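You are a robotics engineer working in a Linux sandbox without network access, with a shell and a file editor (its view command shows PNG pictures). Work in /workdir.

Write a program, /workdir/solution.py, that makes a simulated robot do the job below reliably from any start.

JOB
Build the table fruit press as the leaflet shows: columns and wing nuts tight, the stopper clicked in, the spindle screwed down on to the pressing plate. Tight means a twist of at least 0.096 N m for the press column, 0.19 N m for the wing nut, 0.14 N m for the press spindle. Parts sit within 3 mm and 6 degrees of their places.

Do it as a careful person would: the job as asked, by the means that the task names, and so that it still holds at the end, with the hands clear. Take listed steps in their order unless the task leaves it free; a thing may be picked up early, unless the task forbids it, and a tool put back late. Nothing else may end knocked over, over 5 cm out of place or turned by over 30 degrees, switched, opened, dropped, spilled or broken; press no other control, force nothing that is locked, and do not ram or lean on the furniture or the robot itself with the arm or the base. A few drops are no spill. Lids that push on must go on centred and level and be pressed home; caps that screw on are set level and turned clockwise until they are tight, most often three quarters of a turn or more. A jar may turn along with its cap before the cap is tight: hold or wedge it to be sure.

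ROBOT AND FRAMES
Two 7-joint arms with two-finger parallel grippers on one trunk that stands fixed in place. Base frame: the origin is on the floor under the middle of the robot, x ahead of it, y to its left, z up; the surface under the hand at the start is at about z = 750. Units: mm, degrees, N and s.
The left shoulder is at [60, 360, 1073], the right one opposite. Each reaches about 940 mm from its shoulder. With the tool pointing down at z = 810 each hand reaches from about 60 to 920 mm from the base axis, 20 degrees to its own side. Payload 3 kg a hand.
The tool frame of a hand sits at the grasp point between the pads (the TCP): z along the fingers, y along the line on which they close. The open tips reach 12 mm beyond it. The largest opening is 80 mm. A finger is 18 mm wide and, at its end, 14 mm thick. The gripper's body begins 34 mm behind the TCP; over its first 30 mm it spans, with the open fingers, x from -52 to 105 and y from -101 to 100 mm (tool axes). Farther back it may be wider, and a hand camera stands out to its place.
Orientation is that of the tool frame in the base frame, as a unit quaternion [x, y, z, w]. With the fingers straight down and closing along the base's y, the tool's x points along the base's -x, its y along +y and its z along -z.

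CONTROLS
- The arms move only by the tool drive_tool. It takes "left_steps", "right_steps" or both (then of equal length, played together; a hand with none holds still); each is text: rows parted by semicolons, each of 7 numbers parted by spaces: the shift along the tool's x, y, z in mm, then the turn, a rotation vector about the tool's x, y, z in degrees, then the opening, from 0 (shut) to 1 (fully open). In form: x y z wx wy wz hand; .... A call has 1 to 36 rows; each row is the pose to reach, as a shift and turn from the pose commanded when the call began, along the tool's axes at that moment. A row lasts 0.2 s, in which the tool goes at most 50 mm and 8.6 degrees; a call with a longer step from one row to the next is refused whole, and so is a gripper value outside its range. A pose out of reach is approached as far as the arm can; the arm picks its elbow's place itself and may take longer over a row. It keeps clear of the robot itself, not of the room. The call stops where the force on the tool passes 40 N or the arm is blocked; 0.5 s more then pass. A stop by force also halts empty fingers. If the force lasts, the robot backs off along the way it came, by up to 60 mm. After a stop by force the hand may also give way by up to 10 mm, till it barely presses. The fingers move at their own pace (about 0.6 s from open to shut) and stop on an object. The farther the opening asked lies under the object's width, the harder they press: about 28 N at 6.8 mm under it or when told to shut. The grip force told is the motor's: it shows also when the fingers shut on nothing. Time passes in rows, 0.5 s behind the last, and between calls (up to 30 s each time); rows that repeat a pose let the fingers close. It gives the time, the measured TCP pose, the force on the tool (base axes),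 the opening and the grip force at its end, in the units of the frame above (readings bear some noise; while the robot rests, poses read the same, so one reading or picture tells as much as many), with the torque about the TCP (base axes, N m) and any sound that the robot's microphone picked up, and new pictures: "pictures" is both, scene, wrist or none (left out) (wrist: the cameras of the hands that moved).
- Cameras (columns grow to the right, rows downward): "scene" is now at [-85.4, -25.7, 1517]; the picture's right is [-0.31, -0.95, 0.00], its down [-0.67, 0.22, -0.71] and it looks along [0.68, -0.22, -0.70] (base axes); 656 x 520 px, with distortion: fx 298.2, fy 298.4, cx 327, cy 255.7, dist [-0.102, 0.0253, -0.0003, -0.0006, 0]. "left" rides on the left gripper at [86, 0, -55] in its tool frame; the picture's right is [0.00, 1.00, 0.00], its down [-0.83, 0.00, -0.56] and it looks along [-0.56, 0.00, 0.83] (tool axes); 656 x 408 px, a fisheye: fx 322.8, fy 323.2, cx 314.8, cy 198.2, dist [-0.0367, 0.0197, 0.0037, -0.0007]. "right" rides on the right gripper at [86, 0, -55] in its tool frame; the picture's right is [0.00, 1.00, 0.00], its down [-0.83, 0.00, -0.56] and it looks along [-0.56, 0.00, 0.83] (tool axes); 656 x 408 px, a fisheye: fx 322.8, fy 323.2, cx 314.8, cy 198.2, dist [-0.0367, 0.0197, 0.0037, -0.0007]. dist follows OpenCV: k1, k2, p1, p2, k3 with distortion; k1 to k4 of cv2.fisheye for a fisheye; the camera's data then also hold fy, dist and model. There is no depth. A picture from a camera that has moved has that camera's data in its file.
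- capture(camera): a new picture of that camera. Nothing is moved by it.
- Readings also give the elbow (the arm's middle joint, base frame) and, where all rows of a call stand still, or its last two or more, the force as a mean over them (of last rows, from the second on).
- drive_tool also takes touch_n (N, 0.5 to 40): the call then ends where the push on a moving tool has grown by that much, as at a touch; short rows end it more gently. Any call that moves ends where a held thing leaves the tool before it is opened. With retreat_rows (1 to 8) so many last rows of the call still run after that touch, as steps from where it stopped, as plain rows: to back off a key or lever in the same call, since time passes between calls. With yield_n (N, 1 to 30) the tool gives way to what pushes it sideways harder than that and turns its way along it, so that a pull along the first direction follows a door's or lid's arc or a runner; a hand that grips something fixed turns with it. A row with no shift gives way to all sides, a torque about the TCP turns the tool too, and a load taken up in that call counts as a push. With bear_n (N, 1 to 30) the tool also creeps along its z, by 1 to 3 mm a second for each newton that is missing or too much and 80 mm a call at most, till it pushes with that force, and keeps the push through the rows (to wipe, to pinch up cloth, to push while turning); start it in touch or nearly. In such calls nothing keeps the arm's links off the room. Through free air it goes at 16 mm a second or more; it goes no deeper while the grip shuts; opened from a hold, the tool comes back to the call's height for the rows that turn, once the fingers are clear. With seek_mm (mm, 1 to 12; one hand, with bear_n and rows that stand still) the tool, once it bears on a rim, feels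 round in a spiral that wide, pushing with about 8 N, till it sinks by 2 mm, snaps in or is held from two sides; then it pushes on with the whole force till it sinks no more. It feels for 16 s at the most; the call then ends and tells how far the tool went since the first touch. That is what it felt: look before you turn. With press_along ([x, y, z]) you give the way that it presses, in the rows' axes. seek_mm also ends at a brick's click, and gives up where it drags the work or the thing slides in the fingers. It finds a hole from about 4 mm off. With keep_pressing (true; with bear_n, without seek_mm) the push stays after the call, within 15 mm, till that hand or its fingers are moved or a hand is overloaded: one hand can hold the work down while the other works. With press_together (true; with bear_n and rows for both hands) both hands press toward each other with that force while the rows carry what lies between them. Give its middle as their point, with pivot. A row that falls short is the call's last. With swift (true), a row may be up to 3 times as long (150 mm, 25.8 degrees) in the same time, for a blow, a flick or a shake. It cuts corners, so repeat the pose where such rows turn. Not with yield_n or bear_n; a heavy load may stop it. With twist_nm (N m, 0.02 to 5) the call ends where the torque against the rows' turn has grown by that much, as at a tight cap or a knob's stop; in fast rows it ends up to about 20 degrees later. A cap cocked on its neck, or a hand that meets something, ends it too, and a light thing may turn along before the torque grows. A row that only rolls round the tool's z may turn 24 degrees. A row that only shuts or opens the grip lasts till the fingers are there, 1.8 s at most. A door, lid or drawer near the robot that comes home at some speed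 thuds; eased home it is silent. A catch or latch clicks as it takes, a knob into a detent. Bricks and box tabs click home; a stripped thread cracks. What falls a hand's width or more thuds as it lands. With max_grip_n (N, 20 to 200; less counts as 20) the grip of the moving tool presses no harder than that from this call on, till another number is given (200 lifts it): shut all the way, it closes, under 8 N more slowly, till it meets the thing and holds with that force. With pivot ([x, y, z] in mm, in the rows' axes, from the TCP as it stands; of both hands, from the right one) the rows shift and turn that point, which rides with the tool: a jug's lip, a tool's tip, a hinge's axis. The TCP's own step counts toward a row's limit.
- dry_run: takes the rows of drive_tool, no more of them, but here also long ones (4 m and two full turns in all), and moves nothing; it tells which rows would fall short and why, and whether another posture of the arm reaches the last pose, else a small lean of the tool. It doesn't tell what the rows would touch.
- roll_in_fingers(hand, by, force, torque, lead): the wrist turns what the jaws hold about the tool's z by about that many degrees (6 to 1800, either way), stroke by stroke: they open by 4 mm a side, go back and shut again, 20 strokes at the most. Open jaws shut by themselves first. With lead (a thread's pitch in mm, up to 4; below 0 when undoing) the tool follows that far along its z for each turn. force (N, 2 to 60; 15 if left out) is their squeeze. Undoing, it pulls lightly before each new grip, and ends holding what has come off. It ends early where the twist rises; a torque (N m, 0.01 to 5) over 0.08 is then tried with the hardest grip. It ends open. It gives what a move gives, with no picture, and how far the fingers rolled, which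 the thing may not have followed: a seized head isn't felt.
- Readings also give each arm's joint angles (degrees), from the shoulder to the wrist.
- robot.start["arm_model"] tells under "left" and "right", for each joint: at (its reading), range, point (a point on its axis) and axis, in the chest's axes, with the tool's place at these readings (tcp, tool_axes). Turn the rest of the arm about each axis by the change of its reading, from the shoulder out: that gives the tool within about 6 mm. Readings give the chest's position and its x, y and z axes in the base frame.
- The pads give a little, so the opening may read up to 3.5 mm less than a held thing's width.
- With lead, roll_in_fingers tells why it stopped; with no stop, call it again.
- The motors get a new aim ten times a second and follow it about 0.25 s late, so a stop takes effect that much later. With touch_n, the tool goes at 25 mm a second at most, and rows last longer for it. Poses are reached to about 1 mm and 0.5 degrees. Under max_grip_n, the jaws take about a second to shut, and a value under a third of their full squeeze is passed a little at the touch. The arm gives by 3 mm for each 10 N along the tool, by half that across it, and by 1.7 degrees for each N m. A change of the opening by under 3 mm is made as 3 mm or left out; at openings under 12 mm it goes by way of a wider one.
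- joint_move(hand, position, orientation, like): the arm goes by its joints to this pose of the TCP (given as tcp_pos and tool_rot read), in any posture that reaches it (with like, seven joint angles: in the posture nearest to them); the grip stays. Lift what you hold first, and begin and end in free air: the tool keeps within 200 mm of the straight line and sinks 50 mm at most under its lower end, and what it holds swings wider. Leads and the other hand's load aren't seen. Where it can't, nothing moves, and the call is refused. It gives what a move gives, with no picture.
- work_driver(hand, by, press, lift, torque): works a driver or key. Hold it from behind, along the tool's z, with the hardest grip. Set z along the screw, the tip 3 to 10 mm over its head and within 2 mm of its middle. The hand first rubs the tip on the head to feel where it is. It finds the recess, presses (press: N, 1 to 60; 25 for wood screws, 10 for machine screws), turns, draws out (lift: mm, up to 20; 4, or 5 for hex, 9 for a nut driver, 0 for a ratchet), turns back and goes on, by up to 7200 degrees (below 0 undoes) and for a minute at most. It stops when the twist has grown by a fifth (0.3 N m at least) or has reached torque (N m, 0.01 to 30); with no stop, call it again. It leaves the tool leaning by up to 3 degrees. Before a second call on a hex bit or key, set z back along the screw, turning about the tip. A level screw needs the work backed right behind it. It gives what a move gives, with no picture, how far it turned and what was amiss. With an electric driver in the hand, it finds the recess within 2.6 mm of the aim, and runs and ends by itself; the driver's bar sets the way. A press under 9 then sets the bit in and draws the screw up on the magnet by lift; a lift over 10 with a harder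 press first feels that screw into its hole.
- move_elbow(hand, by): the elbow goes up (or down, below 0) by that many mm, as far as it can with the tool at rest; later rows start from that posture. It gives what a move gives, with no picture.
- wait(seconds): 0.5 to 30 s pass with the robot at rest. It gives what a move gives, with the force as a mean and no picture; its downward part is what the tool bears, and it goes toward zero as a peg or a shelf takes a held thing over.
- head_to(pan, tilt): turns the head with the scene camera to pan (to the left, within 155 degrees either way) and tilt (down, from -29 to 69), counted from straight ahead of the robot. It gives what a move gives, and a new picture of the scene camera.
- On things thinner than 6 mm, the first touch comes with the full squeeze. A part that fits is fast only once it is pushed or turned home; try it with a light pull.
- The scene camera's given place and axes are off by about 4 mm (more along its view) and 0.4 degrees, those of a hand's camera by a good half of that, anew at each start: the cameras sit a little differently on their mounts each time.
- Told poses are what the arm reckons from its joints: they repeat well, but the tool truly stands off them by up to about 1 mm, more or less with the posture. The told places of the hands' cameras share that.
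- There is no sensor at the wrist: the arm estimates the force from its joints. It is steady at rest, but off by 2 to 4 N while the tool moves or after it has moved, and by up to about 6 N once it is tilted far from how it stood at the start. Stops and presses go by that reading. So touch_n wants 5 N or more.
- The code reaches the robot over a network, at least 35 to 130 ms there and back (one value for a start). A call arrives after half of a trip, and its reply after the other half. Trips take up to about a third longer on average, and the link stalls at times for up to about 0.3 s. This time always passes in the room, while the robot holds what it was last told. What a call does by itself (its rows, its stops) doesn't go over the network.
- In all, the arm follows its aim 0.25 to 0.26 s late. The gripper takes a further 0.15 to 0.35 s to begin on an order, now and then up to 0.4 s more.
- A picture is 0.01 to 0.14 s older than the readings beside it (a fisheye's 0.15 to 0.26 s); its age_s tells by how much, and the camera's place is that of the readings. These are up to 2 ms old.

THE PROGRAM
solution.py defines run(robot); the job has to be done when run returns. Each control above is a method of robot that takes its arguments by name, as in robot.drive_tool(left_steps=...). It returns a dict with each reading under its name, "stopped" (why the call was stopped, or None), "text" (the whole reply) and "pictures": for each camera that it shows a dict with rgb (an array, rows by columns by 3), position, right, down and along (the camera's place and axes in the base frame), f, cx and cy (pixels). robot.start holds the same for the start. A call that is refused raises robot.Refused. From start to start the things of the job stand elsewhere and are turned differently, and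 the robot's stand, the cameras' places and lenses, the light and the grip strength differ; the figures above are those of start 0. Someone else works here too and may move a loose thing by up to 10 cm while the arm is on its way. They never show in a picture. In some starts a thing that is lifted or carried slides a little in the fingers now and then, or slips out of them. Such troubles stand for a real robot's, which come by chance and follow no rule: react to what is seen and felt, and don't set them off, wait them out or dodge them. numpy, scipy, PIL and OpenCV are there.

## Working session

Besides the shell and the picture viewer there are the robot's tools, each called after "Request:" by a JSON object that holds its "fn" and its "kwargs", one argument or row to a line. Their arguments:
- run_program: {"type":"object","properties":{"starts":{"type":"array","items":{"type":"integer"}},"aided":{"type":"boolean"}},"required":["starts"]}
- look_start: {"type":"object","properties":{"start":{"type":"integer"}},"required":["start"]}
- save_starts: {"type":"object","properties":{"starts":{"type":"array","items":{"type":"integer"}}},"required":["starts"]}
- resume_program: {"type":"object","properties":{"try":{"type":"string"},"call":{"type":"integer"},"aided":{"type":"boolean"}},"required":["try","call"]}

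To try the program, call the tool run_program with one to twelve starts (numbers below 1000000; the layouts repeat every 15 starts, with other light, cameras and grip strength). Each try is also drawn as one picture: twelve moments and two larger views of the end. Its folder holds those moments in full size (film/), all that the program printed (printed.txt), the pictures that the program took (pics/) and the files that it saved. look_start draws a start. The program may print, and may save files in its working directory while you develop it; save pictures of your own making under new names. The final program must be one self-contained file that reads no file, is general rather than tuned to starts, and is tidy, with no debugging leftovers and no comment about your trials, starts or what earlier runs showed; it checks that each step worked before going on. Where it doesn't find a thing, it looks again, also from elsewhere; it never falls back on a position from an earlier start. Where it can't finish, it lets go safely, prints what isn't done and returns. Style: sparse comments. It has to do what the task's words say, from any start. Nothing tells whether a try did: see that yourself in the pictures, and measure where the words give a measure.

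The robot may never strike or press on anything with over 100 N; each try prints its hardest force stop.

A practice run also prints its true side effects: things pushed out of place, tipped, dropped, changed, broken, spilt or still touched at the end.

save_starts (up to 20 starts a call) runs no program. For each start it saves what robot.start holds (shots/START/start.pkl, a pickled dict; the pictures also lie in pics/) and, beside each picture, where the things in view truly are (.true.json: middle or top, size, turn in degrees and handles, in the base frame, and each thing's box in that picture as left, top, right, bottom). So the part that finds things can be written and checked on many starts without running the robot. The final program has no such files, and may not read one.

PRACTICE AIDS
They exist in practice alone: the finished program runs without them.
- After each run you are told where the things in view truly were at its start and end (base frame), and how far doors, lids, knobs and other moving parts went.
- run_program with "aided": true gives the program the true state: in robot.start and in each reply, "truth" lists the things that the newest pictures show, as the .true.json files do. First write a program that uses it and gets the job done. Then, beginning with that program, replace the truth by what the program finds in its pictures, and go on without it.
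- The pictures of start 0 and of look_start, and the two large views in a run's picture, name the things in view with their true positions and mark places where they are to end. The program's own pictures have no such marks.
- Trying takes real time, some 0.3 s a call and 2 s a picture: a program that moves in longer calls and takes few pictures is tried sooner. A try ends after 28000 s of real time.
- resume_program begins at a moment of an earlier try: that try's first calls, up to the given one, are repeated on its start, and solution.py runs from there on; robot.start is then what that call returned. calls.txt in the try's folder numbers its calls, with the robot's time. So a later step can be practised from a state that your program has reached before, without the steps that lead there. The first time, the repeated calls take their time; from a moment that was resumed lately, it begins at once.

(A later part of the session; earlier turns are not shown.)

```bash
cd /workdir; cat src/30_vision.py src/35_world.py
```

```text
# ---------------------------------------------------------------- pictures

BINS = 8
LENS_SPREAD = (4, 4, 4, 0.5, 0.5, 0.5)


def pierced(points, eye, planes):
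    """Which lines of sight from the points to the eye pass through one of the solids."""
    if not len(planes) or not len(points):
        return np.zeros(len(points), bool)
    flat = planes.reshape(-1, 4).astype(np.float32)
    near = (points.astype(np.float32) @ flat[:, :3].T + flat[:, 3] + 0.5).reshape(len(points), *planes.shape[:2])
    far = (flat[:, :3] @ eye.astype(np.float32) + flat[:, 3] + 0.5).reshape(planes.shape[:2])
    crossing = near / (near - far + 1e-9)
    enter = np.where(near > 0, np.where(far < 0, crossing, 2), 0).max(2)
    leave = np.where(far > 0, crossing, 1).min(2)
    return (enter < leave).any(1)


class View:
    """A picture from a hand's camera, with the edges in it."""

    def __init__(self, picture, correction=np.eye(4), gap=None):
        self.rgb = np.ascontiguousarray(picture['rgb'])
        self.focal = np.array([picture['f'], picture.get('fy', picture['f'])])
        self.centre = np.array([picture['cx'], picture['cy']])
        self.dist = picture['dist']
        self.fisheye = picture.get('model') == 'fisheye'
        axes = Rotation.from_matrix(np.array([picture[k] for k in ('right', 'down', 'along')]).T).as_matrix()
        self.told = frame(picture['position'], axes)
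        self.pose = self.told @ correction
        self.gap, self.hand = gap, []
        if gap is not None:
            tool = self.told @ inverse(LENS)
            self.hand = [Thing(PALM, tool)] + [Thing(FINGER, tool @ finger) for finger in fingers(gap - 1)]
        self.hidden = self.strange = self.gaps = self.chance = None

    @property
    def eye(self):
        return self.pose[:3, 3]

    def pixels(self, local):
        x, y, z = local[..., 0], local[..., 1], local[..., 2]
        k, r = self.dist, np.hypot(x, y) + 1e-9
        if self.fisheye:
            angle = np.minimum(np.arctan2(r, z), 1.5)
            s = angle * angle
            bent = angle * (1 + s * (k[0] + s * (k[1] + s * (k[2] + s * k[3]))))
        else:
            slope = np.minimum(r / np.maximum(z, 1e-6), 2)
            s = slope * slope
            bent = slope * (1 + s * (k[0] + s * (k[1] + s * k[4])))
        return local[..., :2] * (bent / r)[..., None] * self.focal + self.centre

    def project(self, points):
        return self.pixels((points - self.eye) @ self.pose[:3, :3])

    def inside(self, uv, border=5):
        size = np.array(self.rgb.shape[1::-1])
        return ((uv > border) & (uv < size - 1 - border)).all(-1) & (norm(uv - self.centre, axis=-1) < 345 - border)

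    def cell(self, uv):
        return (np.clip(uv[..., 1] + 0.5, 0, self.rgb.shape[0] - 1).astype(int),
                np.clip(uv[..., 0] + 0.5, 0, self.rgb.shape[1] - 1).astype(int))

    def shows(self, point):
        uv = self.project(point)
        return self.inside(uv, 12) and not self.hidden[self.cell(uv)]

    def blockers(self, things, at, radius):
        """The planes of the solids that may stand between the camera and a ball."""
        found = [np.zeros((0, 18, 4))]
        for thing in things + self.hand:
            planes = thing.shape.planes @ inverse(thing.pose)
            ends = planes @ np.array([[*at, 1], [*self.eye, 1]]).T
            steps = np.linspace(0, 1, 25)
            distance = (ends[..., :1] * (1 - steps) + ends[..., 1:] * steps).max(1)
            found.append(planes[(distance < radius * (1 - steps) + norm(at - self.eye) / 48).any(1)])
        return np.concatenate(found)

    def outline(self, shape, pose, blockers=None, most=None):
        """The visible edge points of a shape: places, directions and lengths."""
        edges = shape.edges
        eye = carry(inverse(pose), self.eye)
        sight = eye - edges[:, :3]
        one, two = (sight * edges[:, 6:9]).sum(1) > 0, (sight * edges[:, 9:12]).sum(1) > 0
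        edges = edges[(one != two) | (one & (edges[:, 12] > 0))]
        stride = -(-len(edges) // most) if most and len(edges) else 1
        edges = edges[::stride]
        points = carry(pose, edges[:, :3])
        keep = self.inside(self.project(points))
        if blockers is not None:
            keep[keep] = ~pierced(points[keep], self.eye, np.r_[shape.planes @ inverse(pose), blockers])
        return points[keep], edges[keep, 3:6] @ pose[:3, :3].T, edges[keep, 13] * stride

    def across(self, points, directions):
        """Pixels of edge points, the unit normals there, and pixels to the millimetre along the edge."""
        uv = self.project(points)
        along = (self.project(points + 0.1 * directions) - uv) * 10
        scale = norm(along, axis=-1) + 1e-9
        return uv, along[..., ::-1] * [-1, 1] / scale[..., None], scale

    def trace(self, uv, normals, reach):
        """How far along each normal the picture has its edge, and how clear that edge is."""
        steps = np.arange(-reach - 2, reach + 2.1, 0.5)
        profile = 0
        for side in (-1, 0, 1):
            grid = uv[:, None] + normals[:, None] * steps[:, None] + side * (normals[:, ::-1] * [-1, 1])[:, None]
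            profile = profile + cv2.remap(self.rgb, grid.astype(np.float32), None, cv2.INTER_LINEAR) / 3
        slope = norm(gaussian_filter1d(profile, 1.4, axis=1, order=1), axis=2)
        contrast = slope / (profile.mean((1, 2))[:, None] + 40)
        peak = (slope[:, 1:-1] >= slope[:, :-2]) & (slope[:, 1:-1] > slope[:, 2:]) & (abs(steps[1:-1]) <= reach)
        worth = peak * np.sqrt(contrast[:, 1:-1]) * np.exp(-(steps[1:-1] / reach) ** 2)
        rows, best = np.arange(len(uv)), worth.argmax(1) + 1
        a, b, c = slope[rows, best - 1], slope[rows, best], slope[rows, best + 1]
        offset = steps[best] + 0.5 * np.clip((a - c) / (2 * (a - 2 * b + c) - 1e-9), -1, 1)
        return offset, np.clip(contrast[rows, best] / 0.03 - 0.35, 0, 1) * (worth.max(1) > 0)

    def edges(self):
        """Edge pixels, with a bit for each direction."""
        soft = cv2.GaussianBlur(self.rgb.astype(np.float32), (0, 0), 0.8)
        gx, gy = (cv2.Sobel(soft, cv2.CV_32F, *order, scale=0.125) for order in ((1, 0), (0, 1)))
        xx, yy, xy = (gx * gx).sum(2), (gy * gy).sum(2), (gx * gy).sum(2)
        angle = 0.5 * np.arctan2(2 * xy, xx - yy)
        size = np.sqrt((xx + yy + np.hypot(xx - yy, 2 * xy)) / 2) / (cv2.blur(soft.mean(2), (5, 5)) + 40)
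        low = max(0.022, 3.2 * np.percentile(size, 35))
        thin = cv2.Canny((1000 * size * np.cos(angle)).astype(np.int16), (1000 * size * np.sin(angle)).astype(np.int16),
                         1000 * low, 1700 * low, L2gradient=True) > 0
        bits = np.zeros(thin.shape, np.uint8)
        bits[thin] = sum((abs(wrap(np.degrees(angle[thin]) - 180 * k / BINS, 180)) < 19) << k for k in range(BINS))
        return bits

    @staticmethod
    def bin(normals):
        return np.round(np.arctan2(normals[..., 1], normals[..., 0]) * BINS / np.pi).astype(int) % BINS

    def cover(self, things, grow=3):
        """The pixels that the things take up."""
        mask = np.zeros(self.rgb.shape[:2], np.uint8)
        for thing in things:
            for piece in thing.shape.pieces:
                points = carry(thing.pose, piece)
                uv = self.project(points[(points - self.eye) @ self.pose[:3, 2] > -5])
                if len(uv):
                    cv2.fillConvexPoly(mask, cv2.convexHull(np.round(uv).astype(np.int32)), 1)
        return cv2.dilate(mask, np.ones((2 * grow + 1,) * 2, np.uint8)) > 0

    def explain(self, things):
        """Keeps the edges that the known things do not account for."""
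        known = np.zeros((BINS, *self.rgb.shape[:2]), np.uint8)
        for thing in things:
            points, directions, _ = self.outline(thing.shape, thing.pose)
            bins = self.bin(self.across(points, directions)[1])
            for step in np.linspace(-1.5, 1.5, 5):
                known[(bins, *self.cell(self.project(points + step * directions)))] = 1
        known = known | np.roll(known, 1, 0) | np.roll(known, -1, 0)
        self.hidden = self.cover(self.hand + [thing for thing in things if thing.shape in (LABEL, LEAFLET)])
        strange = [(self.edges & 1 << k > 0) & ~self.hidden & (cv2.dilate(mask, np.ones((5, 5), np.uint8)) == 0)
                   for k, mask in enumerate(known)]
        self.gaps = np.array([cv2.convertScaleAbs(cv2.distanceTransform((~edges).view(np.uint8), cv2.DIST_L2, 3), alpha=8)
                              for edges in strange])
        self.strange, self.chance = np.any(strange, 0), {}

    def support(self, uv, normals, blur):
        """How much nearer pixels are to an unexplained edge of their direction than chance has it."""
        blur = 1.4 ** max(0, round(np.log(blur) / np.log(1.4)))
        near = np.round(100 * np.exp(-0.5 * (np.arange(256) / 8 / blur) ** 2)).astype(np.int8)
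        if blur not in self.chance:
            mean = np.mean([cv2.LUT(gaps, near) for gaps in self.gaps], 0, np.float32)
            self.chance[blur] = cv2.GaussianBlur(mean, (0, 0), 3 + blur).astype(np.int8)
        cells = self.cell(uv)
        return (near[self.gaps[(self.bin(normals), *cells)]] - self.chance[blur][cells]) / 100


def fit(shape, pose, views, things, spread, pivot=None, reaches=(6, 4, 3, 2, 2), lens_spread=None, most=300):
    """Moves a shape till its edges lie on those in the pictures.

    `spread` is how far it may be off, in mm and degrees about the axes of `pivot`. With `lens_spread`
    the views' common mounting error is found along with it.
    """
    pivot = frame(carry(pose, shape.middle)) if pivot is None else pivot
    prior = 1 / np.maximum(np.r_[spread, np.zeros(6) if lens_spread is None else lens_spread], 1e-4) ** 2
    blockers = [view.blockers(things, carry(pose, shape.middle), shape.radius + 5) for view in views]
    change = np.zeros(12)
    if lens_spread is not None:
        lens = inverse(views[0].told) @ views[0].pose
        change[6:] = [*lens[:3, 3], *rotvec(lens[:3, :3])]
    found = pose
    for reach in reaches:
        slopes, offsets, weights = [np.zeros((0, 12))], [[]], [[]]
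        outlines = [(view, 1, view.outline(shape, found, planes, most)) for view, planes in zip(views, blockers)]
        if lens_spread is not None:
            outlines += [(view, 0, view.outline(PAD, view.told @ inverse(LENS) @ finger))
                         for view in views for finger in fingers(view.gap)]
        for view, free, (points, directions, lengths) in outlines:
            if not len(points):
                continue
            uv, normals, scale = view.across(points, directions)
            offset, clear = view.trace(uv, normals, reach)
            pull = np.stack([((view.project(points + 0.1 * axis) - uv) * normals).sum(1) * 10 for axis in np.eye(3)], 1)
            parts = []
            for sign, about in ((free, pivot @ frame(change[:3])), (-1, view.pose)):
                parts += [sign * pull @ about[:3, :3],
                          sign * np.radians(np.cross(points - about[:3, 3], pull)) @ about[:3, :3]]
            slopes.append(np.hstack(parts))
            offsets.append(offset)
            weights.append(clear * np.minimum(lengths * scale / 5, 1) * (1 if free else 10))
        slopes, offsets, weights = map(np.concatenate, (slopes, offsets, weights))
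        step = np.zeros(12)
        for _ in range(5):
            trust = weights / (1 + ((offsets - slopes @ step) / (0.3 * reach)) ** 2) ** 2
            step = np.linalg.solve(slopes.T * trust @ slopes + np.diag(prior), slopes.T * trust @ offsets - prior * change)
        change += step
        found = pivot @ nudge(change[:6]) @ inverse(pivot) @ pose
        if lens_spread is not None:
            for view in views:
                view.pose = view.told @ nudge(change[6:])
    return found


def agreement(shape, pose, views, things):
    """The share of a shape's visible edges that the pictures confirm."""
    good = shown = 0
    for view in views:
        blockers = view.blockers(things, carry(pose, shape.middle), shape.radius)
        points, directions, lengths = view.outline(shape, pose, blockers, 300)
        if len(points):
            uv, normals, scale = view.across(points, directions)
            good += view.support(uv, normals, 1) @ (lengths * scale)
            shown += lengths @ scale
    return good / (shown + 40)


def sweep(shape, pose, shifts, views, blur, most=None):
    """How well the pictures bear out a shape at each of the shifts."""
    good, shown = np.zeros(len(shifts)), 40
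    for view in views:
        points, directions, lengths = view.outline(shape, pose, np.zeros((0, 18, 4)), most or int(50 + shape.radius))
        if len(points):
            _, normals, scale = view.across(points, directions)
            uv = view.project(points + shifts[:, None])
            support = view.support(uv, normals, blur * view.focal[0] / norm(points - view.eye, axis=1).mean())
            good += (support * view.inside(uv)) @ (lengths * scale)
            shown += lengths @ scale
    return good / shown


def grid(xs, ys):
    return np.stack(np.meshgrid(xs, ys, [0.0], indexing='ij'), -1).reshape(-1, 3)


def slide(shape, poses, shifts, views, blur):
    """The best of the poses, at the best of the shifts."""
    scores = np.array([sweep(shape, pose, shifts, views, blur, 250) for pose in poses])
    pose, shift = np.unravel_index(scores.argmax(), scores.shape)
    return moved(poses[pose], shifts[shift])


def refit(shape, pose, views, things, spread, pivot, rivals, shifts):
    """Fits a shape from where it should be and from the best rival pose. Gives the agreement and the pose."""
    for view in views:
        view.explain(things)
    found = [fit(shape, start, views, things, spread, pivot, (5, 3, 2, 2))
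             for start in (pose, slide(shape, rivals, shifts, views, 0.8))]
    scores = [agreement(shape, one, views, things) for one in found]
    best = int(scores[1] > scores[0] + 0.03)
    return scores[best], found[best]


def red_disc(view, height):
    """Where a picture shows a red disc like the press's tray near that height, and how clearly."""
    xs, ys = np.arange(350, 1050, 5), np.arange(-650, 650, 5)
    points = grid(xs, ys) + height * Z
    uv = view.project(points)
    red, green, blue = view.rgb[view.cell(uv)].T
    shown = view.inside(uv) & ((points - view.eye) @ view.pose[:3, 2] > 0)
    mask = ((red > 1.7 * green + 5) & (red > 1.5 * blue) & shown).reshape(len(xs), len(ys)).astype(np.float32)
    radius = 5 * norm(np.mgrid[-26:27, -26:27], axis=0)
    disc, ring = radius < 85, (radius > 100) & (radius < 130)
    score = cv2.filter2D(mask, -1, disc / disc.sum() - 0.5 * ring / ring.sum())
    return points[score.argmax()], score.max()


def find_fingers(views):
    """Sets the views right, roughly, by where they show the black pads end."""
    side, tip = np.linspace(-5, 8, 6), np.linspace(3, 8, 4)
    dark = np.r_[np.outer(side, Z) + [8.7, 8.5, 0], np.outer(tip, Y) + [8.7, 0, 7.6], np.outer(tip, Y) + [-7.4, 0, -6.3]]
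    light = dark + np.repeat([[0, 1.6, 0], [0, 0, 2.4], [-2.6, 0, 0]], [6, 4, 4], 0)
    shifts, score = np.mgrid[-9:9.1:0.75, -9:9.1:0.75, -9:9.1:0.75].reshape(3, -1).T, 0
    for view in views:
        grey = np.log(view.rgb.mean(2) + 10)
        for points, sign in ((light, 1), (dark, -1)):
            points = points + view.gap / 2 * Y
            local = carry(inverse(LENS), np.r_[points, points * [1, -1, 1]])
            score = score + sign * grey[view.cell(view.pixels(local - shifts[:, None]))].sum(1)
    for view in views:
        view.pose = view.told @ frame(shifts[np.argmax(score)])


# ---------------------------------------------------------------- the kit

class Grip:
    """Where the middle of the pads meets a part. With no `axis` they may close from any side of it.

    A `rough` grip serves only to lay the part down elsewhere; a `level` one closes level however the part is rolled.
    """

    def __init__(self, point, axis, width, cost=0.0, rough=False, level=False):
        self.point, self.axis, self.width = np.array(point, float), axis, width
        self.cost, self.rough, self.level = cost, rough, level


class Thread:
    """How far a part sinks and turns till it is tight, and how the fingers get back past its wings."""

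    def __init__(self, travel, degrees, stroke, opening, lift=0):
        self.travel, self.degrees, self.stroke, self.opening, self.lift = travel, degrees, stroke, opening, lift


class Kind:
    """A kind of part.

    `rests` are the ways in which it can lie, each with the turn after which it looks the same. `seats` are its
    places on the base and `stands` those on the board, each with the depth by which it enters them.
    """

    def __init__(self, name, shape, rests, grips, seats, stands=(), rounded=False, thread=None, least=0.24):
        self.name, self.shape, self.rests, self.grips = name, shape, rests, grips
        self.seats, self.stands, self.rounded, self.thread, self.least = seats, stands, rounded, thread, least


class Part(Thing):
    """A part; its pose is None while it is held or lost. `hints` are poses in which it may have been left."""

    def __init__(self, kind, pose=None):
        super().__init__(kind.shape, pose)
        self.kind, self.in_stand = kind, pose is not None
        self.seat, self.fast, self.done = None, False, False
        self.last_seen, self.hints, self.views = None, [], []


LEVEL = np.eye(3)
PINS = [frame((x, -190, 0)) for x in (-15, 50)]
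RISERS = frame((150, 0, 10))
KINDS = {kind.name: kind for kind in (
    Kind('stopper', STOPPER, [(turn(X, 86), 360), (turn(X, 180), 0)],
         [Grip((0, 0, 31.5), None, 17.5), Grip((0, 0, 34), None, 17.5, 0.4), Grip((0, 0, 36), None, 17.5, 1.2),
          Grip((0, 0, 24), None, 17, 1, rough=True), Grip((0, 0, 13), None, 15.4, 1, rough=True),
          Grip((0, 0, 19.2), Z, 38.4, 2, rough=True)],
         seats=[(frame((-71, 0, 18.5)), 5.8)], stands=[(frame((-90, -190, 5.3)), 7)], rounded=True),
    Kind('column', COLUMN, [(LEVEL, 0), (SIDEWAYS, 360)],
         [Grip((0, 0, 94), None, 15.7), Grip((0, 0, 75), None, 15.7, rough=True)],
         seats=[(frame((0, y, 40)), 9.5) for y in (-105, 105)], stands=[(pin, 8) for pin in PINS],
         rounded=True, thread=Thread(4.5, 1100, 300, 25), least=0.18),
    Kind('slat', SLAT, [(turn(Y, 90), 180), (SIDEWAYS, 180), (LEVEL, 180)],
         [Grip((0, 0, 78), X, 8.4), Grip((0, 0, 72), Y, 22.6, 1, rough=True), Grip((0, 0, 66), X, 8.4, 1, rough=True)],
         seats=[(moved(pocket, 24 * Z), 16) for pocket in POCKETS], stands=[(slot, 13.5) for slot in SLOTS]),
    Kind('hoop', HOOP, [(LEVEL, 180)],
         [Grip((x, 0, 13), Y, 13.6) for x in (-70, 70)]
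         + [Grip(53 * heading(a) + 13 * Z, heading(a), 15.5, 2, rough=True) for a in (45, 90, 135, 225, 270, 315)],
         seats=[(frame((0, 0, 93)), 16)], least=0.3),
    Kind('plate', PLATE, [(LEVEL, 0), (turn(X, 107), 360)],
         [Grip((0, 0, 84), None, 27.8), Grip((0, 0, 90), None, 27.8, 0.5), Grip((0, 0, 55), None, 27.8, 1, rough=True)],
         seats=[(frame((0, 0, 24)), 16)], rounded=True, least=0.3),
    Kind('bar', BAR, [(LEVEL, 180), (turn(Y, 90), 360)],
         [Grip((0, 0, 13), X, 30), Grip((0, 25, 9), Z, 18, 2, rough=True)]
         + [Grip((0, y, 13), X, 30, abs(y) / 30, rough=abs(y) > 80) for y in (-100, -72, 72, 100)],
         seats=[(frame((0, 0, 133)), 30)]),
    Kind('nut', NUT, [(LEVEL, 180), (turn(X, 124), 360), (SIDEWAYS, 360)],
         [Grip((0, 0, 10.7), Y, 16.1), Grip((0, 0, 13.5), X, 38.4, 1, rough=True, level=True)]
         + [Grip((x, 0, 17), Y, 3.5, 3, rough=True) for x in (-18.5, 18.5)],
         seats=[(frame((0, y, 157.7)), 5.3) for y in (-105, 105)], thread=Thread(6.7, 2190, 180, 45)),
    Kind('spindle', SPINDLE, [(turn(X, 86), 360)],
         [Grip((0, 0, 72), Y, 19.5)] + [Grip((0, 0, z), None, 11.5, (44 - z) / 9, rough=True) for z in (44, 38, 28, 18)]
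         + [Grip((x, 0, 71.7), axis, 9.6, 3, rough=True) for x in (-28, 28) for axis in (Y, Z)],
         seats=[(frame((0, 0, 136)), 19)], stands=[(frame((-15, -305, 1)), 25)], thread=Thread(13, 1300, 180, 32, 22)))}


# ---------------------------------------------------------------- the table top

@functools.lru_cache(100)
def footprint(shape, pose_bytes):
    """The top of a shape at each millimetre, as pieces of a height map."""
    pose, patches = np.frombuffer(pose_bytes).reshape(4, 4), []
    for points, planes in zip(shape.pieces, shape.planes @ inverse(pose)):
        cells = carry(pose, points)[:, :2] - Relief.CORNER
        low = np.clip(cells.min(0) - 5, 0, Relief.SIZE).astype(int)
        high = np.clip(cells.max(0) + 6, 0, Relief.SIZE).astype(int)
        x, y = (np.arange(low[k], high[k], dtype=np.float32) + Relief.CORNER[k] for k in (0, 1))
        top, bottom = np.inf, -np.inf
        for a, b, c, d in np.unique(planes, axis=0).tolist():
            level = -(a * x[:, None] + b * y + d) / (c if abs(c) > 1e-4 else 1e-4)
            top, bottom = (np.minimum(top, level), bottom) if c > -1e-4 else (top, np.maximum(bottom, level))
        patches.append((np.s_[low[0]:high[0], low[1]:high[1]], np.where(top >= bottom, top, 0)))
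    return patches


class Relief:
    """A height map of things, which can be read with the things widened or narrowed."""
    CORNER, SIZE = (300, -900), (900, 1800)

    def __init__(self, things):
        self.maps = {0: np.zeros(self.SIZE, np.float32)}
        for thing in things:
            for cells, top in footprint(thing.shape, thing.pose.tobytes()):
                np.maximum(self.maps[0][cells], top, out=self.maps[0][cells])

    def height(self, points, widen=0):
        if widen not in self.maps:
            form = cv2.MORPH_ELLIPSE if abs(widen) < 10 else cv2.MORPH_RECT
            kernel = cv2.getStructuringElement(form, (2 * abs(widen) + 1,) * 2)
            self.maps[widen] = (cv2.dilate if widen > 0 else cv2.erode)(self.maps[0], kernel)
        return self.maps[widen][tuple(np.clip(points[..., k] - self.CORNER[k] + 0.5, 0, self.SIZE[k] - 1).astype(int)
                                      for k in (0, 1))]

    def rise(self, points, widen=0):
        """How far the points have to rise to be clear."""
        return (self.height(points, widen) - points[..., 2]).max(-1)


def oddness(views, things, points):
    """How thickly unexplained edges lie about each point of the table, in the views that show it."""
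    levels = []
    for view in views:
        uv, distance = view.project(points), norm(points - view.eye, axis=1)
        bare = view.cover([thing for thing in things if thing.shape is TABLE], 0) & ~view.hidden
        bare &= ~view.cover([thing for thing in things if isinstance(thing, Part)], 2)
        shown = view.inside(uv, 12) & bare[view.cell(uv)] & (distance < 480)
        dense = cv2.GaussianBlur((view.strange & bare).astype(np.float32), (0, 0), 9)
        levels.append(np.where(shown, np.minimum(dense[view.cell(uv)], 0.1), np.nan))
    count = np.isfinite(levels).sum(0)
    return (np.nansum(np.sqrt(levels), 0) / (count + 0.5)) ** 2


def guesses(kind, at, views, ground):
    """Likely poses of a part near a point, resting on the ground, the best first, and whether that is uneven."""
    shape, found = kind.shape, []
    step = 1.2 + shape.radius / 17
    shifts = grid(*[step * np.arange(-7, 8)] * 2)
    around = np.array([heading(a) for a in range(0, 360, 30)])
    slope = np.clip(ground.height(at + 0.8 * shape.radius * around), at[2] - 14, at[2] + 14) @ around
    leans = [LEVEL]
    if norm(slope) > 8:
        leans += [turn(unit(np.cross(slope, Z)), share * np.degrees(12 / shape.radius)) for share in (0.4, 0.8, 1.2)]
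    for (rest, period), lean in itertools.product(kind.rests, leans):
        for yaw in range(0, max(period, 1), 12):
            rot = lean @ turn(Z, yaw) @ rest
            pose = frame(at - rot @ shape.middle, rot)
            points = carry(pose, shape.points[::len(shape.points) // 80 + 1])
            rise = ground.rise(points + shifts[:, None], -3)
            scores = sweep(shape, moved(pose, np.median(rise) * Z), shifts + np.outer(rise - np.median(rise), Z),
                           views, 0.7 * step)
            best = scores.argmax()
            found.append((scores[best], moved(pose, shifts[best] + rise[best] * Z)))
    return sorted(found, key=lambda guess: -guess[0]), len(leans) > 1


def polish(kind, pose, views, things, uneven):
    """Fits a resting part from a rough pose. Gives the agreement and the pose."""
    shape, lean = kind.shape, 8 if uneven else 1
    spread = (4, 4, 3 if uneven else 1, lean, lean, 10)
    pose = fit(shape, pose, views, things, spread, reaches=(7, 5, 4, 3))
    if not kind.rounded:
        pose = slide(shape, [spun(pose, Z, a) for a in range(0, 180, 5)], np.zeros((1, 3)), views, 1.2)
    pose = fit(shape, pose, views, things, spread, reaches=(4, 3, 2, 2))
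    taken = any(norm(carry(pose, shape.middle) - thing.middle) < 9 for thing in things if thing.shape is shape)
    return 0 if taken else agreement(shape, pose, views, things), pose


def grounded(shape, pose, ground):
    """A pose that is all but level, or all but on the ground, made so."""
    if tilt(pose) < 4 and np.ptp(ground.height(carry(pose, shape.points))) < 1:
        pose = spun(pose, between(Z, -downward(pose)), 1, shape.middle)
    rise = ground.rise(carry(pose, shape.points), -2)
    return moved(pose, rise * Z) if abs(rise) < 2.5 else pose


def locate(kind, views, things, near=None, reach=1000, hints=()):
    """How well the views show a part that is not among the things, and in which pose."""
    for view in views:
        view.explain(things)
    shape = kind.shape
    best = max([(0, None)] + [polish(kind, hint, views, things, True) for hint in hints], key=lambda one: one[0])
    ground = Relief([thing for thing in things if not isinstance(thing, Part)])
    points = grid(np.arange(310, 1150, 5), np.arange(-890, 890, 5))
    points[:, 2] = ground.height(points, 6)
    points = points[(points[:, 2] > 0) & (Relief([t for t in things if t.shape is LEAFLET]).height(points) == 0)]
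    if near is not None:
        points = points[norm((points - near)[:, :2], axis=1) < reach]
    heat = oddness(views, things, points + 8 * Z)
    for _ in range(10):
        if not len(heat) or heat.max() < 0.004 or best[0] > kind.least + 0.09:
            break
        at = points[heat.argmax()]
        for _ in range(3):
            close = norm((points - at)[:, :2], axis=1) < 1.2 * shape.radius
            at = heat[close] ** 2 @ points[close] / (heat[close] ** 2).sum()
        heat[heat.argmax()] = 0
        heat[norm((points - at)[:, :2], axis=1) < 8 + 0.6 * shape.radius] = 0
        at[2] = ground.height(at)
        sharp = sorted((view for view in views if view.shows(at + 8 * Z)), key=lambda view: norm(view.eye - at))[:4]
        likely, uneven = guesses(kind, at, sharp, ground)
        for score, pose in likely[:4]:
            if score > 0.5 * kind.least:
                best = max(best, polish(kind, pose, sharp, things, uneven), key=lambda one: one[0])
    return best[0], None if best[1] is None else grounded(shape, best[1], ground)
```

```bash
cd /workdir; cat src/40_plan.py
```

```text
# ---------------------------------------------------------------- planning

Grasp = collections.namedtuple('Grasp', 'pose opening width short cost rough')
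Goal = collections.namedtuple('Goal', 'host local depth cost')
Leg = collections.namedtuple('Leg', 'cost arm grasp source goal')
BACK = frame(-35 * Z)
MOST_LEAN = 63


def skin(low, high, step):
    """Points on the faces of a box."""
    lines = [np.linspace(a, b, int(np.ceil((b - a) / step)) + 1) for a, b in zip(low, high)]
    points = np.stack(np.meshgrid(*lines), -1).reshape(-1, 3)
    return points[(np.isclose(points, low) | np.isclose(points, high)).any(1)]


BODY = np.concatenate([skin(piece.min(0), piece.max(0), 17) for piece in PALM.pieces + CAMERA.pieces])
TIP = np.concatenate([skin((-9, 0, -7), (9, 14, 12), 6.4)] + [
    skin((-10, inner, z), (10, outer, z), 10) for z, inner, outer in ((-13, 2, 18), (-19, 4, 22), (-25, 5, 26), (-32, 8, 26))])
FACE = skin((-7, 0, -4.5), (7, 0, 10.5), 1.3)


def tips(gap):
    return carry(np.array(fingers(gap)), TIP).reshape(-1, 3)


def meets(shape, points, margin=0):
    points = points[((points > shape.points.min(0) - 2) & (points < shape.points.max(0) + 2)).all(1)]
    return ((shape.planes[..., :3] @ points.T + shape.planes[..., 3:]).max(1) < margin).any()


def holds(shape, grasp):
    """Whether both pads meet the part, and nothing else of the hand does."""
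    coming = np.concatenate([np.r_[tips(grasp.opening), BODY] - back * Z for back in (0, 12, 24)])
    pads = [carry(grasp.pose @ finger, FACE) for finger in fingers(grasp.width - 4)]
    return (all(meets(shape, pad) for pad in pads) and not meets(shape, carry(grasp.pose, coming), 1.5)
            and not meets(shape, carry(grasp.pose, tips(grasp.width + 1.5))))


def grasps(kind, down):
    """The ways to take a part that rests with this direction of it downward, as tool poses in its frame."""
    found, lying = [], abs(down[2]) < 0.9
    for grip, sign, skew in itertools.product(kind.grips, (1, -1), (0, -8, 8, -16, 16)):
        y = sign * (grip.axis if grip.axis is not None else unit(np.cross(Z, down)) if lying else Y)
        if grip.level and abs(dot(y, down)) < 0.5:
            y = turn(down, skew) @ unit(y - dot(y, down) * down)
        elif skew:
            continue
        below = unit(down - dot(down, y) * y)
        low = (kind.shape.points @ down).max() - grip.point @ down < 35
        for pitch in np.arange(-180, 180, 7.5):
            z = turn(y, pitch) @ (unit(y[2] * y - Z) if abs(y[2]) < 0.5 else below)
            if dot(z, down) < np.cos(np.radians(MOST_LEAN)) or abs(dot(y, down)) > 0.65:
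                continue
            for short, spare in itertools.product((0, 2, 4, 6, 7.5, 9) if low or lying else (0, 3), (12, 7)):
                pose = frame(grip.point - short * below - 3 * z, np.array([np.cross(y, z), y, z]).T)
                cost = grip.cost + 0.1 * short + (short / 7) ** 4 + 0.8 * (spare < 12) + abs(skew) / 6
                rough = grip.rough or bool(kind.thread and (pitch or short))
                found.append(Grasp(pose, grip.width + spare, grip.width, short, cost, rough))
    return found


def strain(arm, tools, relief, lift=0):
    """What tool poses cost the arm: infinite where it can't take them, also when lifted."""
    far, bend, roll, joints = arm.posture(tools)
    raised = tools.copy()
    raised[:, 2, 3] += lift
    far = np.maximum(far, arm.posture(raised)[0])
    cost = (np.degrees(np.arccos(np.clip(-tools[:, 2, 2], -1, 1))) / 35) ** 2 + abs(roll) / 900
    for value, easy, scale, most in ((far, 690, 22, 716), (bend, 5, 22, 45), (abs(roll), 135, 16, 158)):
        cost += np.where(value < most, (np.maximum(value - easy, 0) / scale) ** 2, np.inf)
    for pose in arm.shunned:
        cost += 4 * (norm(tools[:, :3, 3] - pose[:3, 3], axis=1) < 30) * ((tools[:, :3, :3] * pose[:3, :3]).sum((1, 2)) > 2.9)
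    return np.where(relief.rise(joints, 40) < -55, cost, np.inf)


def charge(cost, tools, relief, checks):
    """Adds to the cost of each pose at which points of the hand come too near to things."""
    for points, widen, margin, price in checks:
        live = np.flatnonzero(np.isfinite(cost))
        for some in np.array_split(live, len(live) * len(points) // 400000 + 1):
            cost[some] += np.where(relief.rise(carry(tools[some], points), widen) > -margin, price, 0)
    return cost


def sight(relief, targets, tools):
    """Whether the way from each target to the hand's camera is free."""
    way = carry(tools, LENS[None, :3, 3]) - targets[:, None]
    return relief.rise(targets[:, None] + way * np.linspace(0.08, 0.8, 19)[:, None]) < 0


def prices(arm, options, poses, wanted, relief, lift):
    """The cost of holding a part with each grasp at each pose, for the wanted pairs."""
    table = np.full((len(options), len(poses)), np.inf)
    hands, lift = np.array([option.pose for option in options]), np.broadcast_to(lift, len(poses))
    wanted = wanted & (hands[:, :3, 2] @ -poses[:, 2, :3].T > np.cos(np.radians(MOST_LEAN)))
    sizes = np.array([(option.opening, option.width) for option in options])
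    for opening, width in np.unique(sizes, axis=0):
        rows, columns = np.nonzero(wanted & (sizes == (opening, width)).all(1)[:, None])
        near = np.r_[tips(opening), tips(width)[::3]]
        checks = ((BODY[::11], 9, 5, np.inf), (near[::9], 2, 1, np.inf), (near, 2, 1, np.inf), (BODY, 9, 5, np.inf),
                  (carry(BACK, near[::3]), 5, 1, np.inf), (carry(BACK, BODY), 9, 5, np.inf),
                  (near[::2], 5, 1, 0.6), (BODY[::3], 18, 12, 0.6))
        for first in range(0, len(rows), 20000):
            row, column = rows[first:first + 20000], columns[first:first + 20000]
            tools = poses[column] @ hands[row]
            cost = charge(strain(arm, tools, relief, lift[column]), tools, relief, checks)
            table[row, column] = cost + 0.4 * ~sight(relief, poses[column, :3, 3] + 25 * Z, moved_up(tools, 25))
    return table


def moved_up(poses, by):
    return frame(by * Z) @ poses


def legs(arms, kind, sources, goals, here, there):
    """For each of the poses in which a part may rest, the cheapest way to one of the goals, or None."""
    options, best = grasps(kind, downward(sources[0])), [None] * len(sources)
    if not options or not goals:
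        return best
    sources, targets = np.array(sources), np.array([goal.host.pose @ goal.local for goal in goals])
    final = np.array([goal.host.shape is BASE for goal in goals])
    allowed = ~np.outer([option.rough for option in options], final)
    for arm in arms:
        probe = prices(arm, options, sources, allowed.any(1)[:, None], here, 30) if len(sources) < 50 else None
        leave = prices(arm, options, targets, allowed if probe is None else allowed & np.isfinite(probe).any(1)[:, None],
                       there, np.where(final, 90, 30)) + [goal.cost for goal in goals]
        live = [np.isfinite(row).any() and holds(kind.shape, option) for option, row in zip(options, leave)]
        take = prices(arm, options, sources, np.array(live)[:, None], here, 30) if probe is None else probe
        total = take + np.where(live, leave.min(1) + [option.cost for option in options], np.inf)[:, None]
        total += norm(sources[:, :3, 3] - arm.pose[:3, 3], axis=1) / 1200
        for source, option in enumerate(total.argmin(0)):
            if total[option, source] < (best[source].cost if best[source] else np.inf):
                best[source] = Leg(total[option, source], arm, options[option], sources[source],
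                                   goals[leave[option].argmin()])
    return best


def takings(part):
    """The poses in which a part may be gripped as if it stood so, each with a cost."""
    if part.kind.rounded:
        return [(spun(part.pose, Z, a), 0) for a in range(0, 360, 15)]
    skews = (0, -4, 4, -8, 8, -11, 11, -14, 14) if part.shape is BAR else (0,)
    return [(spun(part.pose, Y, a, (0, 0, 13)), abs(a) / 4) for a in skews]


def places(kind, host, holes, others):
    """Goals at those of the seats or stands that are empty."""
    step = 15 if kind.rounded or kind.thread else 180
    return [Goal(host, spun(local, Z, a), depth, 0) for local, depth in holes for a in range(0, 360, step)
            if all(norm((host.pose @ local - thing.pose)[:3, 3]) > 15 for thing in others if thing.shape is kind.shape)]


def nearest_rest(kind, rest, down):
    """A way to rest, spun about the part's axis to come nearest to how it rests now."""
    return max((rest @ turn(Z, a) for a in range(0, 360, 3 if kind.rounded else 180)), key=lambda rot: -rot[2] @ down)


def spots(kind, rest, board, relief, near, avoid=None):
    """Goals on bare, flat ground."""
    shape, found = kind.shape, []
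    cloud = np.concatenate([scale * (shape.points[::len(shape.points) // 70 + 1] - shape.middle) for scale in (1, 0.6, 0.2)])
    centres = grid(np.arange(-122, 160, 35), np.arange(-490, 491, 35))
    for yaw in range(0, 360, 30):
        rot = turn(Z, yaw) @ rest
        points = carry(board.pose, centres[:, None] + cloud @ rot.T)
        top = relief.height(points, 12).max(1)
        flat = (top - relief.height(points, -6).min(1) < 0.7) & (abs(top - board.pose[2, 3] + 6) < 7)
        if avoid is not None:
            flat &= norm((points - avoid)[..., :2], axis=2).min(1) > 120
        costs = norm((points.mean(1) - near)[:, :2], axis=1) / 400
        costs += sum(0.5 * (relief.height(points, widen).max(1) > top + 13) for widen in (22, 40))
        for centre, level, cost in zip(centres[flat], top[flat] - board.pose[2, 3], costs[flat]):
            pose = at_height(frame(centre - rot @ shape.middle, rot), level - (shape.points @ rot[2]).min())
            found.append(Goal(board, pose, 0, cost))
    return found


def leaning(kind, goals, down):
    """The goals, and the same with the part let go while it still leans towards how it rested before."""
    found = list(goals)
    if goals and not goals[0].depth:
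        first = goals[0].local
        way, points = between(downward(first), down), kind.shape.points
        for angle in {min(most, norm(way)) for most in (12, 24, 34)}:
            if angle > 1:
                lean = spun(np.eye(4), unit(way), -angle, kind.shape.middle)
                rise = frame((carry(first, points)[:, 2].min() - carry(first @ lean, points)[:, 2].min()) * Z)
                found += [goal._replace(local=rise @ goal.local @ lean, cost=goal.cost + (angle / 19) ** 2) for goal in goals]
    return found


def route(arms, part, base, board, now, later, direct=True, avoid=None):
    """The first leg of the cheapest way to a seat, by way of stands or bare ground if need be.

    The things stand as in `now` for that leg and as in `later` for those after it.
    """
    kind, down = part.kind, downward(part.pose)
    here, there, both = Relief(now), Relief(later), Relief(now + later)
    sources, extras = zip(*takings(part))
    rests = [LEVEL] if kind.shape in (HOOP, PLATE, BAR, NUT) else []
    rests += [rest for rest, _ in kind.rests if rest[2, 2] < 0.9 and (not rests or down[2] > -0.7)][:1]
    stations = [functools.partial(places, kind, board, kind.stands, now)] * bool(kind.stands) + [
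        functools.partial(spots, kind, nearest_rest(kind, rest, down), board, both, part.middle, avoid) for rest in rests]
    onward = places(kind, base, kind.seats, later)
    goals, best = onward if direct else [], None
    for station in [list] + stations:
        stops = station()
        if stops:
            ways = legs(arms, kind, [board.pose @ stop.local for stop in stops], onward, there, there)
            stops = [stop._replace(cost=stop.cost + way.cost + 3) for stop, way in zip(stops, ways) if way]
            goals = leaning(kind, sorted(stops, key=lambda stop: stop.cost)[:700], down)
            onward = onward + goals
        for leg, extra in zip(legs(arms, kind, sources, goals, here, here), extras):
            if leg and (not best or leg.cost + extra < best.cost):
                best = leg._replace(cost=leg.cost + extra)
        if best and best.cost < 10:
            break
        goals = []
    return best


def viewpoint(arm, target, distance, relief, earlier):
    """The best pose, and its cost, from which the hand's camera sees a point other than as in the earlier views."""
    tools, costs = [], []
    for yaw, lean, farther in itertools.product(range(0, 360, 15), (0, 17, 34), (1, 1.2, 1.5)):
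        rot = turn(Z, yaw) @ turn(Y, lean) @ DOWN
        along = rot @ LENS[:3, 2]
        tools.append(frame(target - farther * distance * along - rot @ LENS[:3, 3], rot))
        alike = sum(max(0, 1 - norm(between(unit(target - view.eye), along)) / 50) for view in earlier)
        costs.append(4 * (farther - 1) + 4 * alike)
    tools = np.array(tools)
    costs += strain(arm, tools, relief) + abs(arm.posture(tools)[2] - arm.posture(arm.aim)[2]) / 250
    costs += 3 * ~sight(relief, np.tile(target + 4 * Z, (len(tools), 1)), tools)
    costs = charge(costs, tools, relief, [(np.r_[tips(80), BODY][::2], 22, 18, np.inf)])
    return costs.min(), tools[costs.argmin()]


def overpass(arm, start, goal, relief, points):
    """The two corners of a way up, across and down that keeps the points clear of things."""
    level = max(start[2, 3], goal[2, 3])
    poses = np.array([at_height(start, level)] + arm.steps(at_height(start, level), [at_height(goal, level)], 20, 8))
    cloud = carry(poses, points)
    rise = max(0, relief.rise(cloud, 22).max() + 18, relief.rise(arm.posture(poses)[3], 40).max() + 60)
    if norm((goal - start)[:2, 3]) > 60:
        rise = max(rise, 880 - cloud[..., 2].min())
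    return [arm.in_reach(at_height(pose, level + rise)) for pose in (start, goal)]
```

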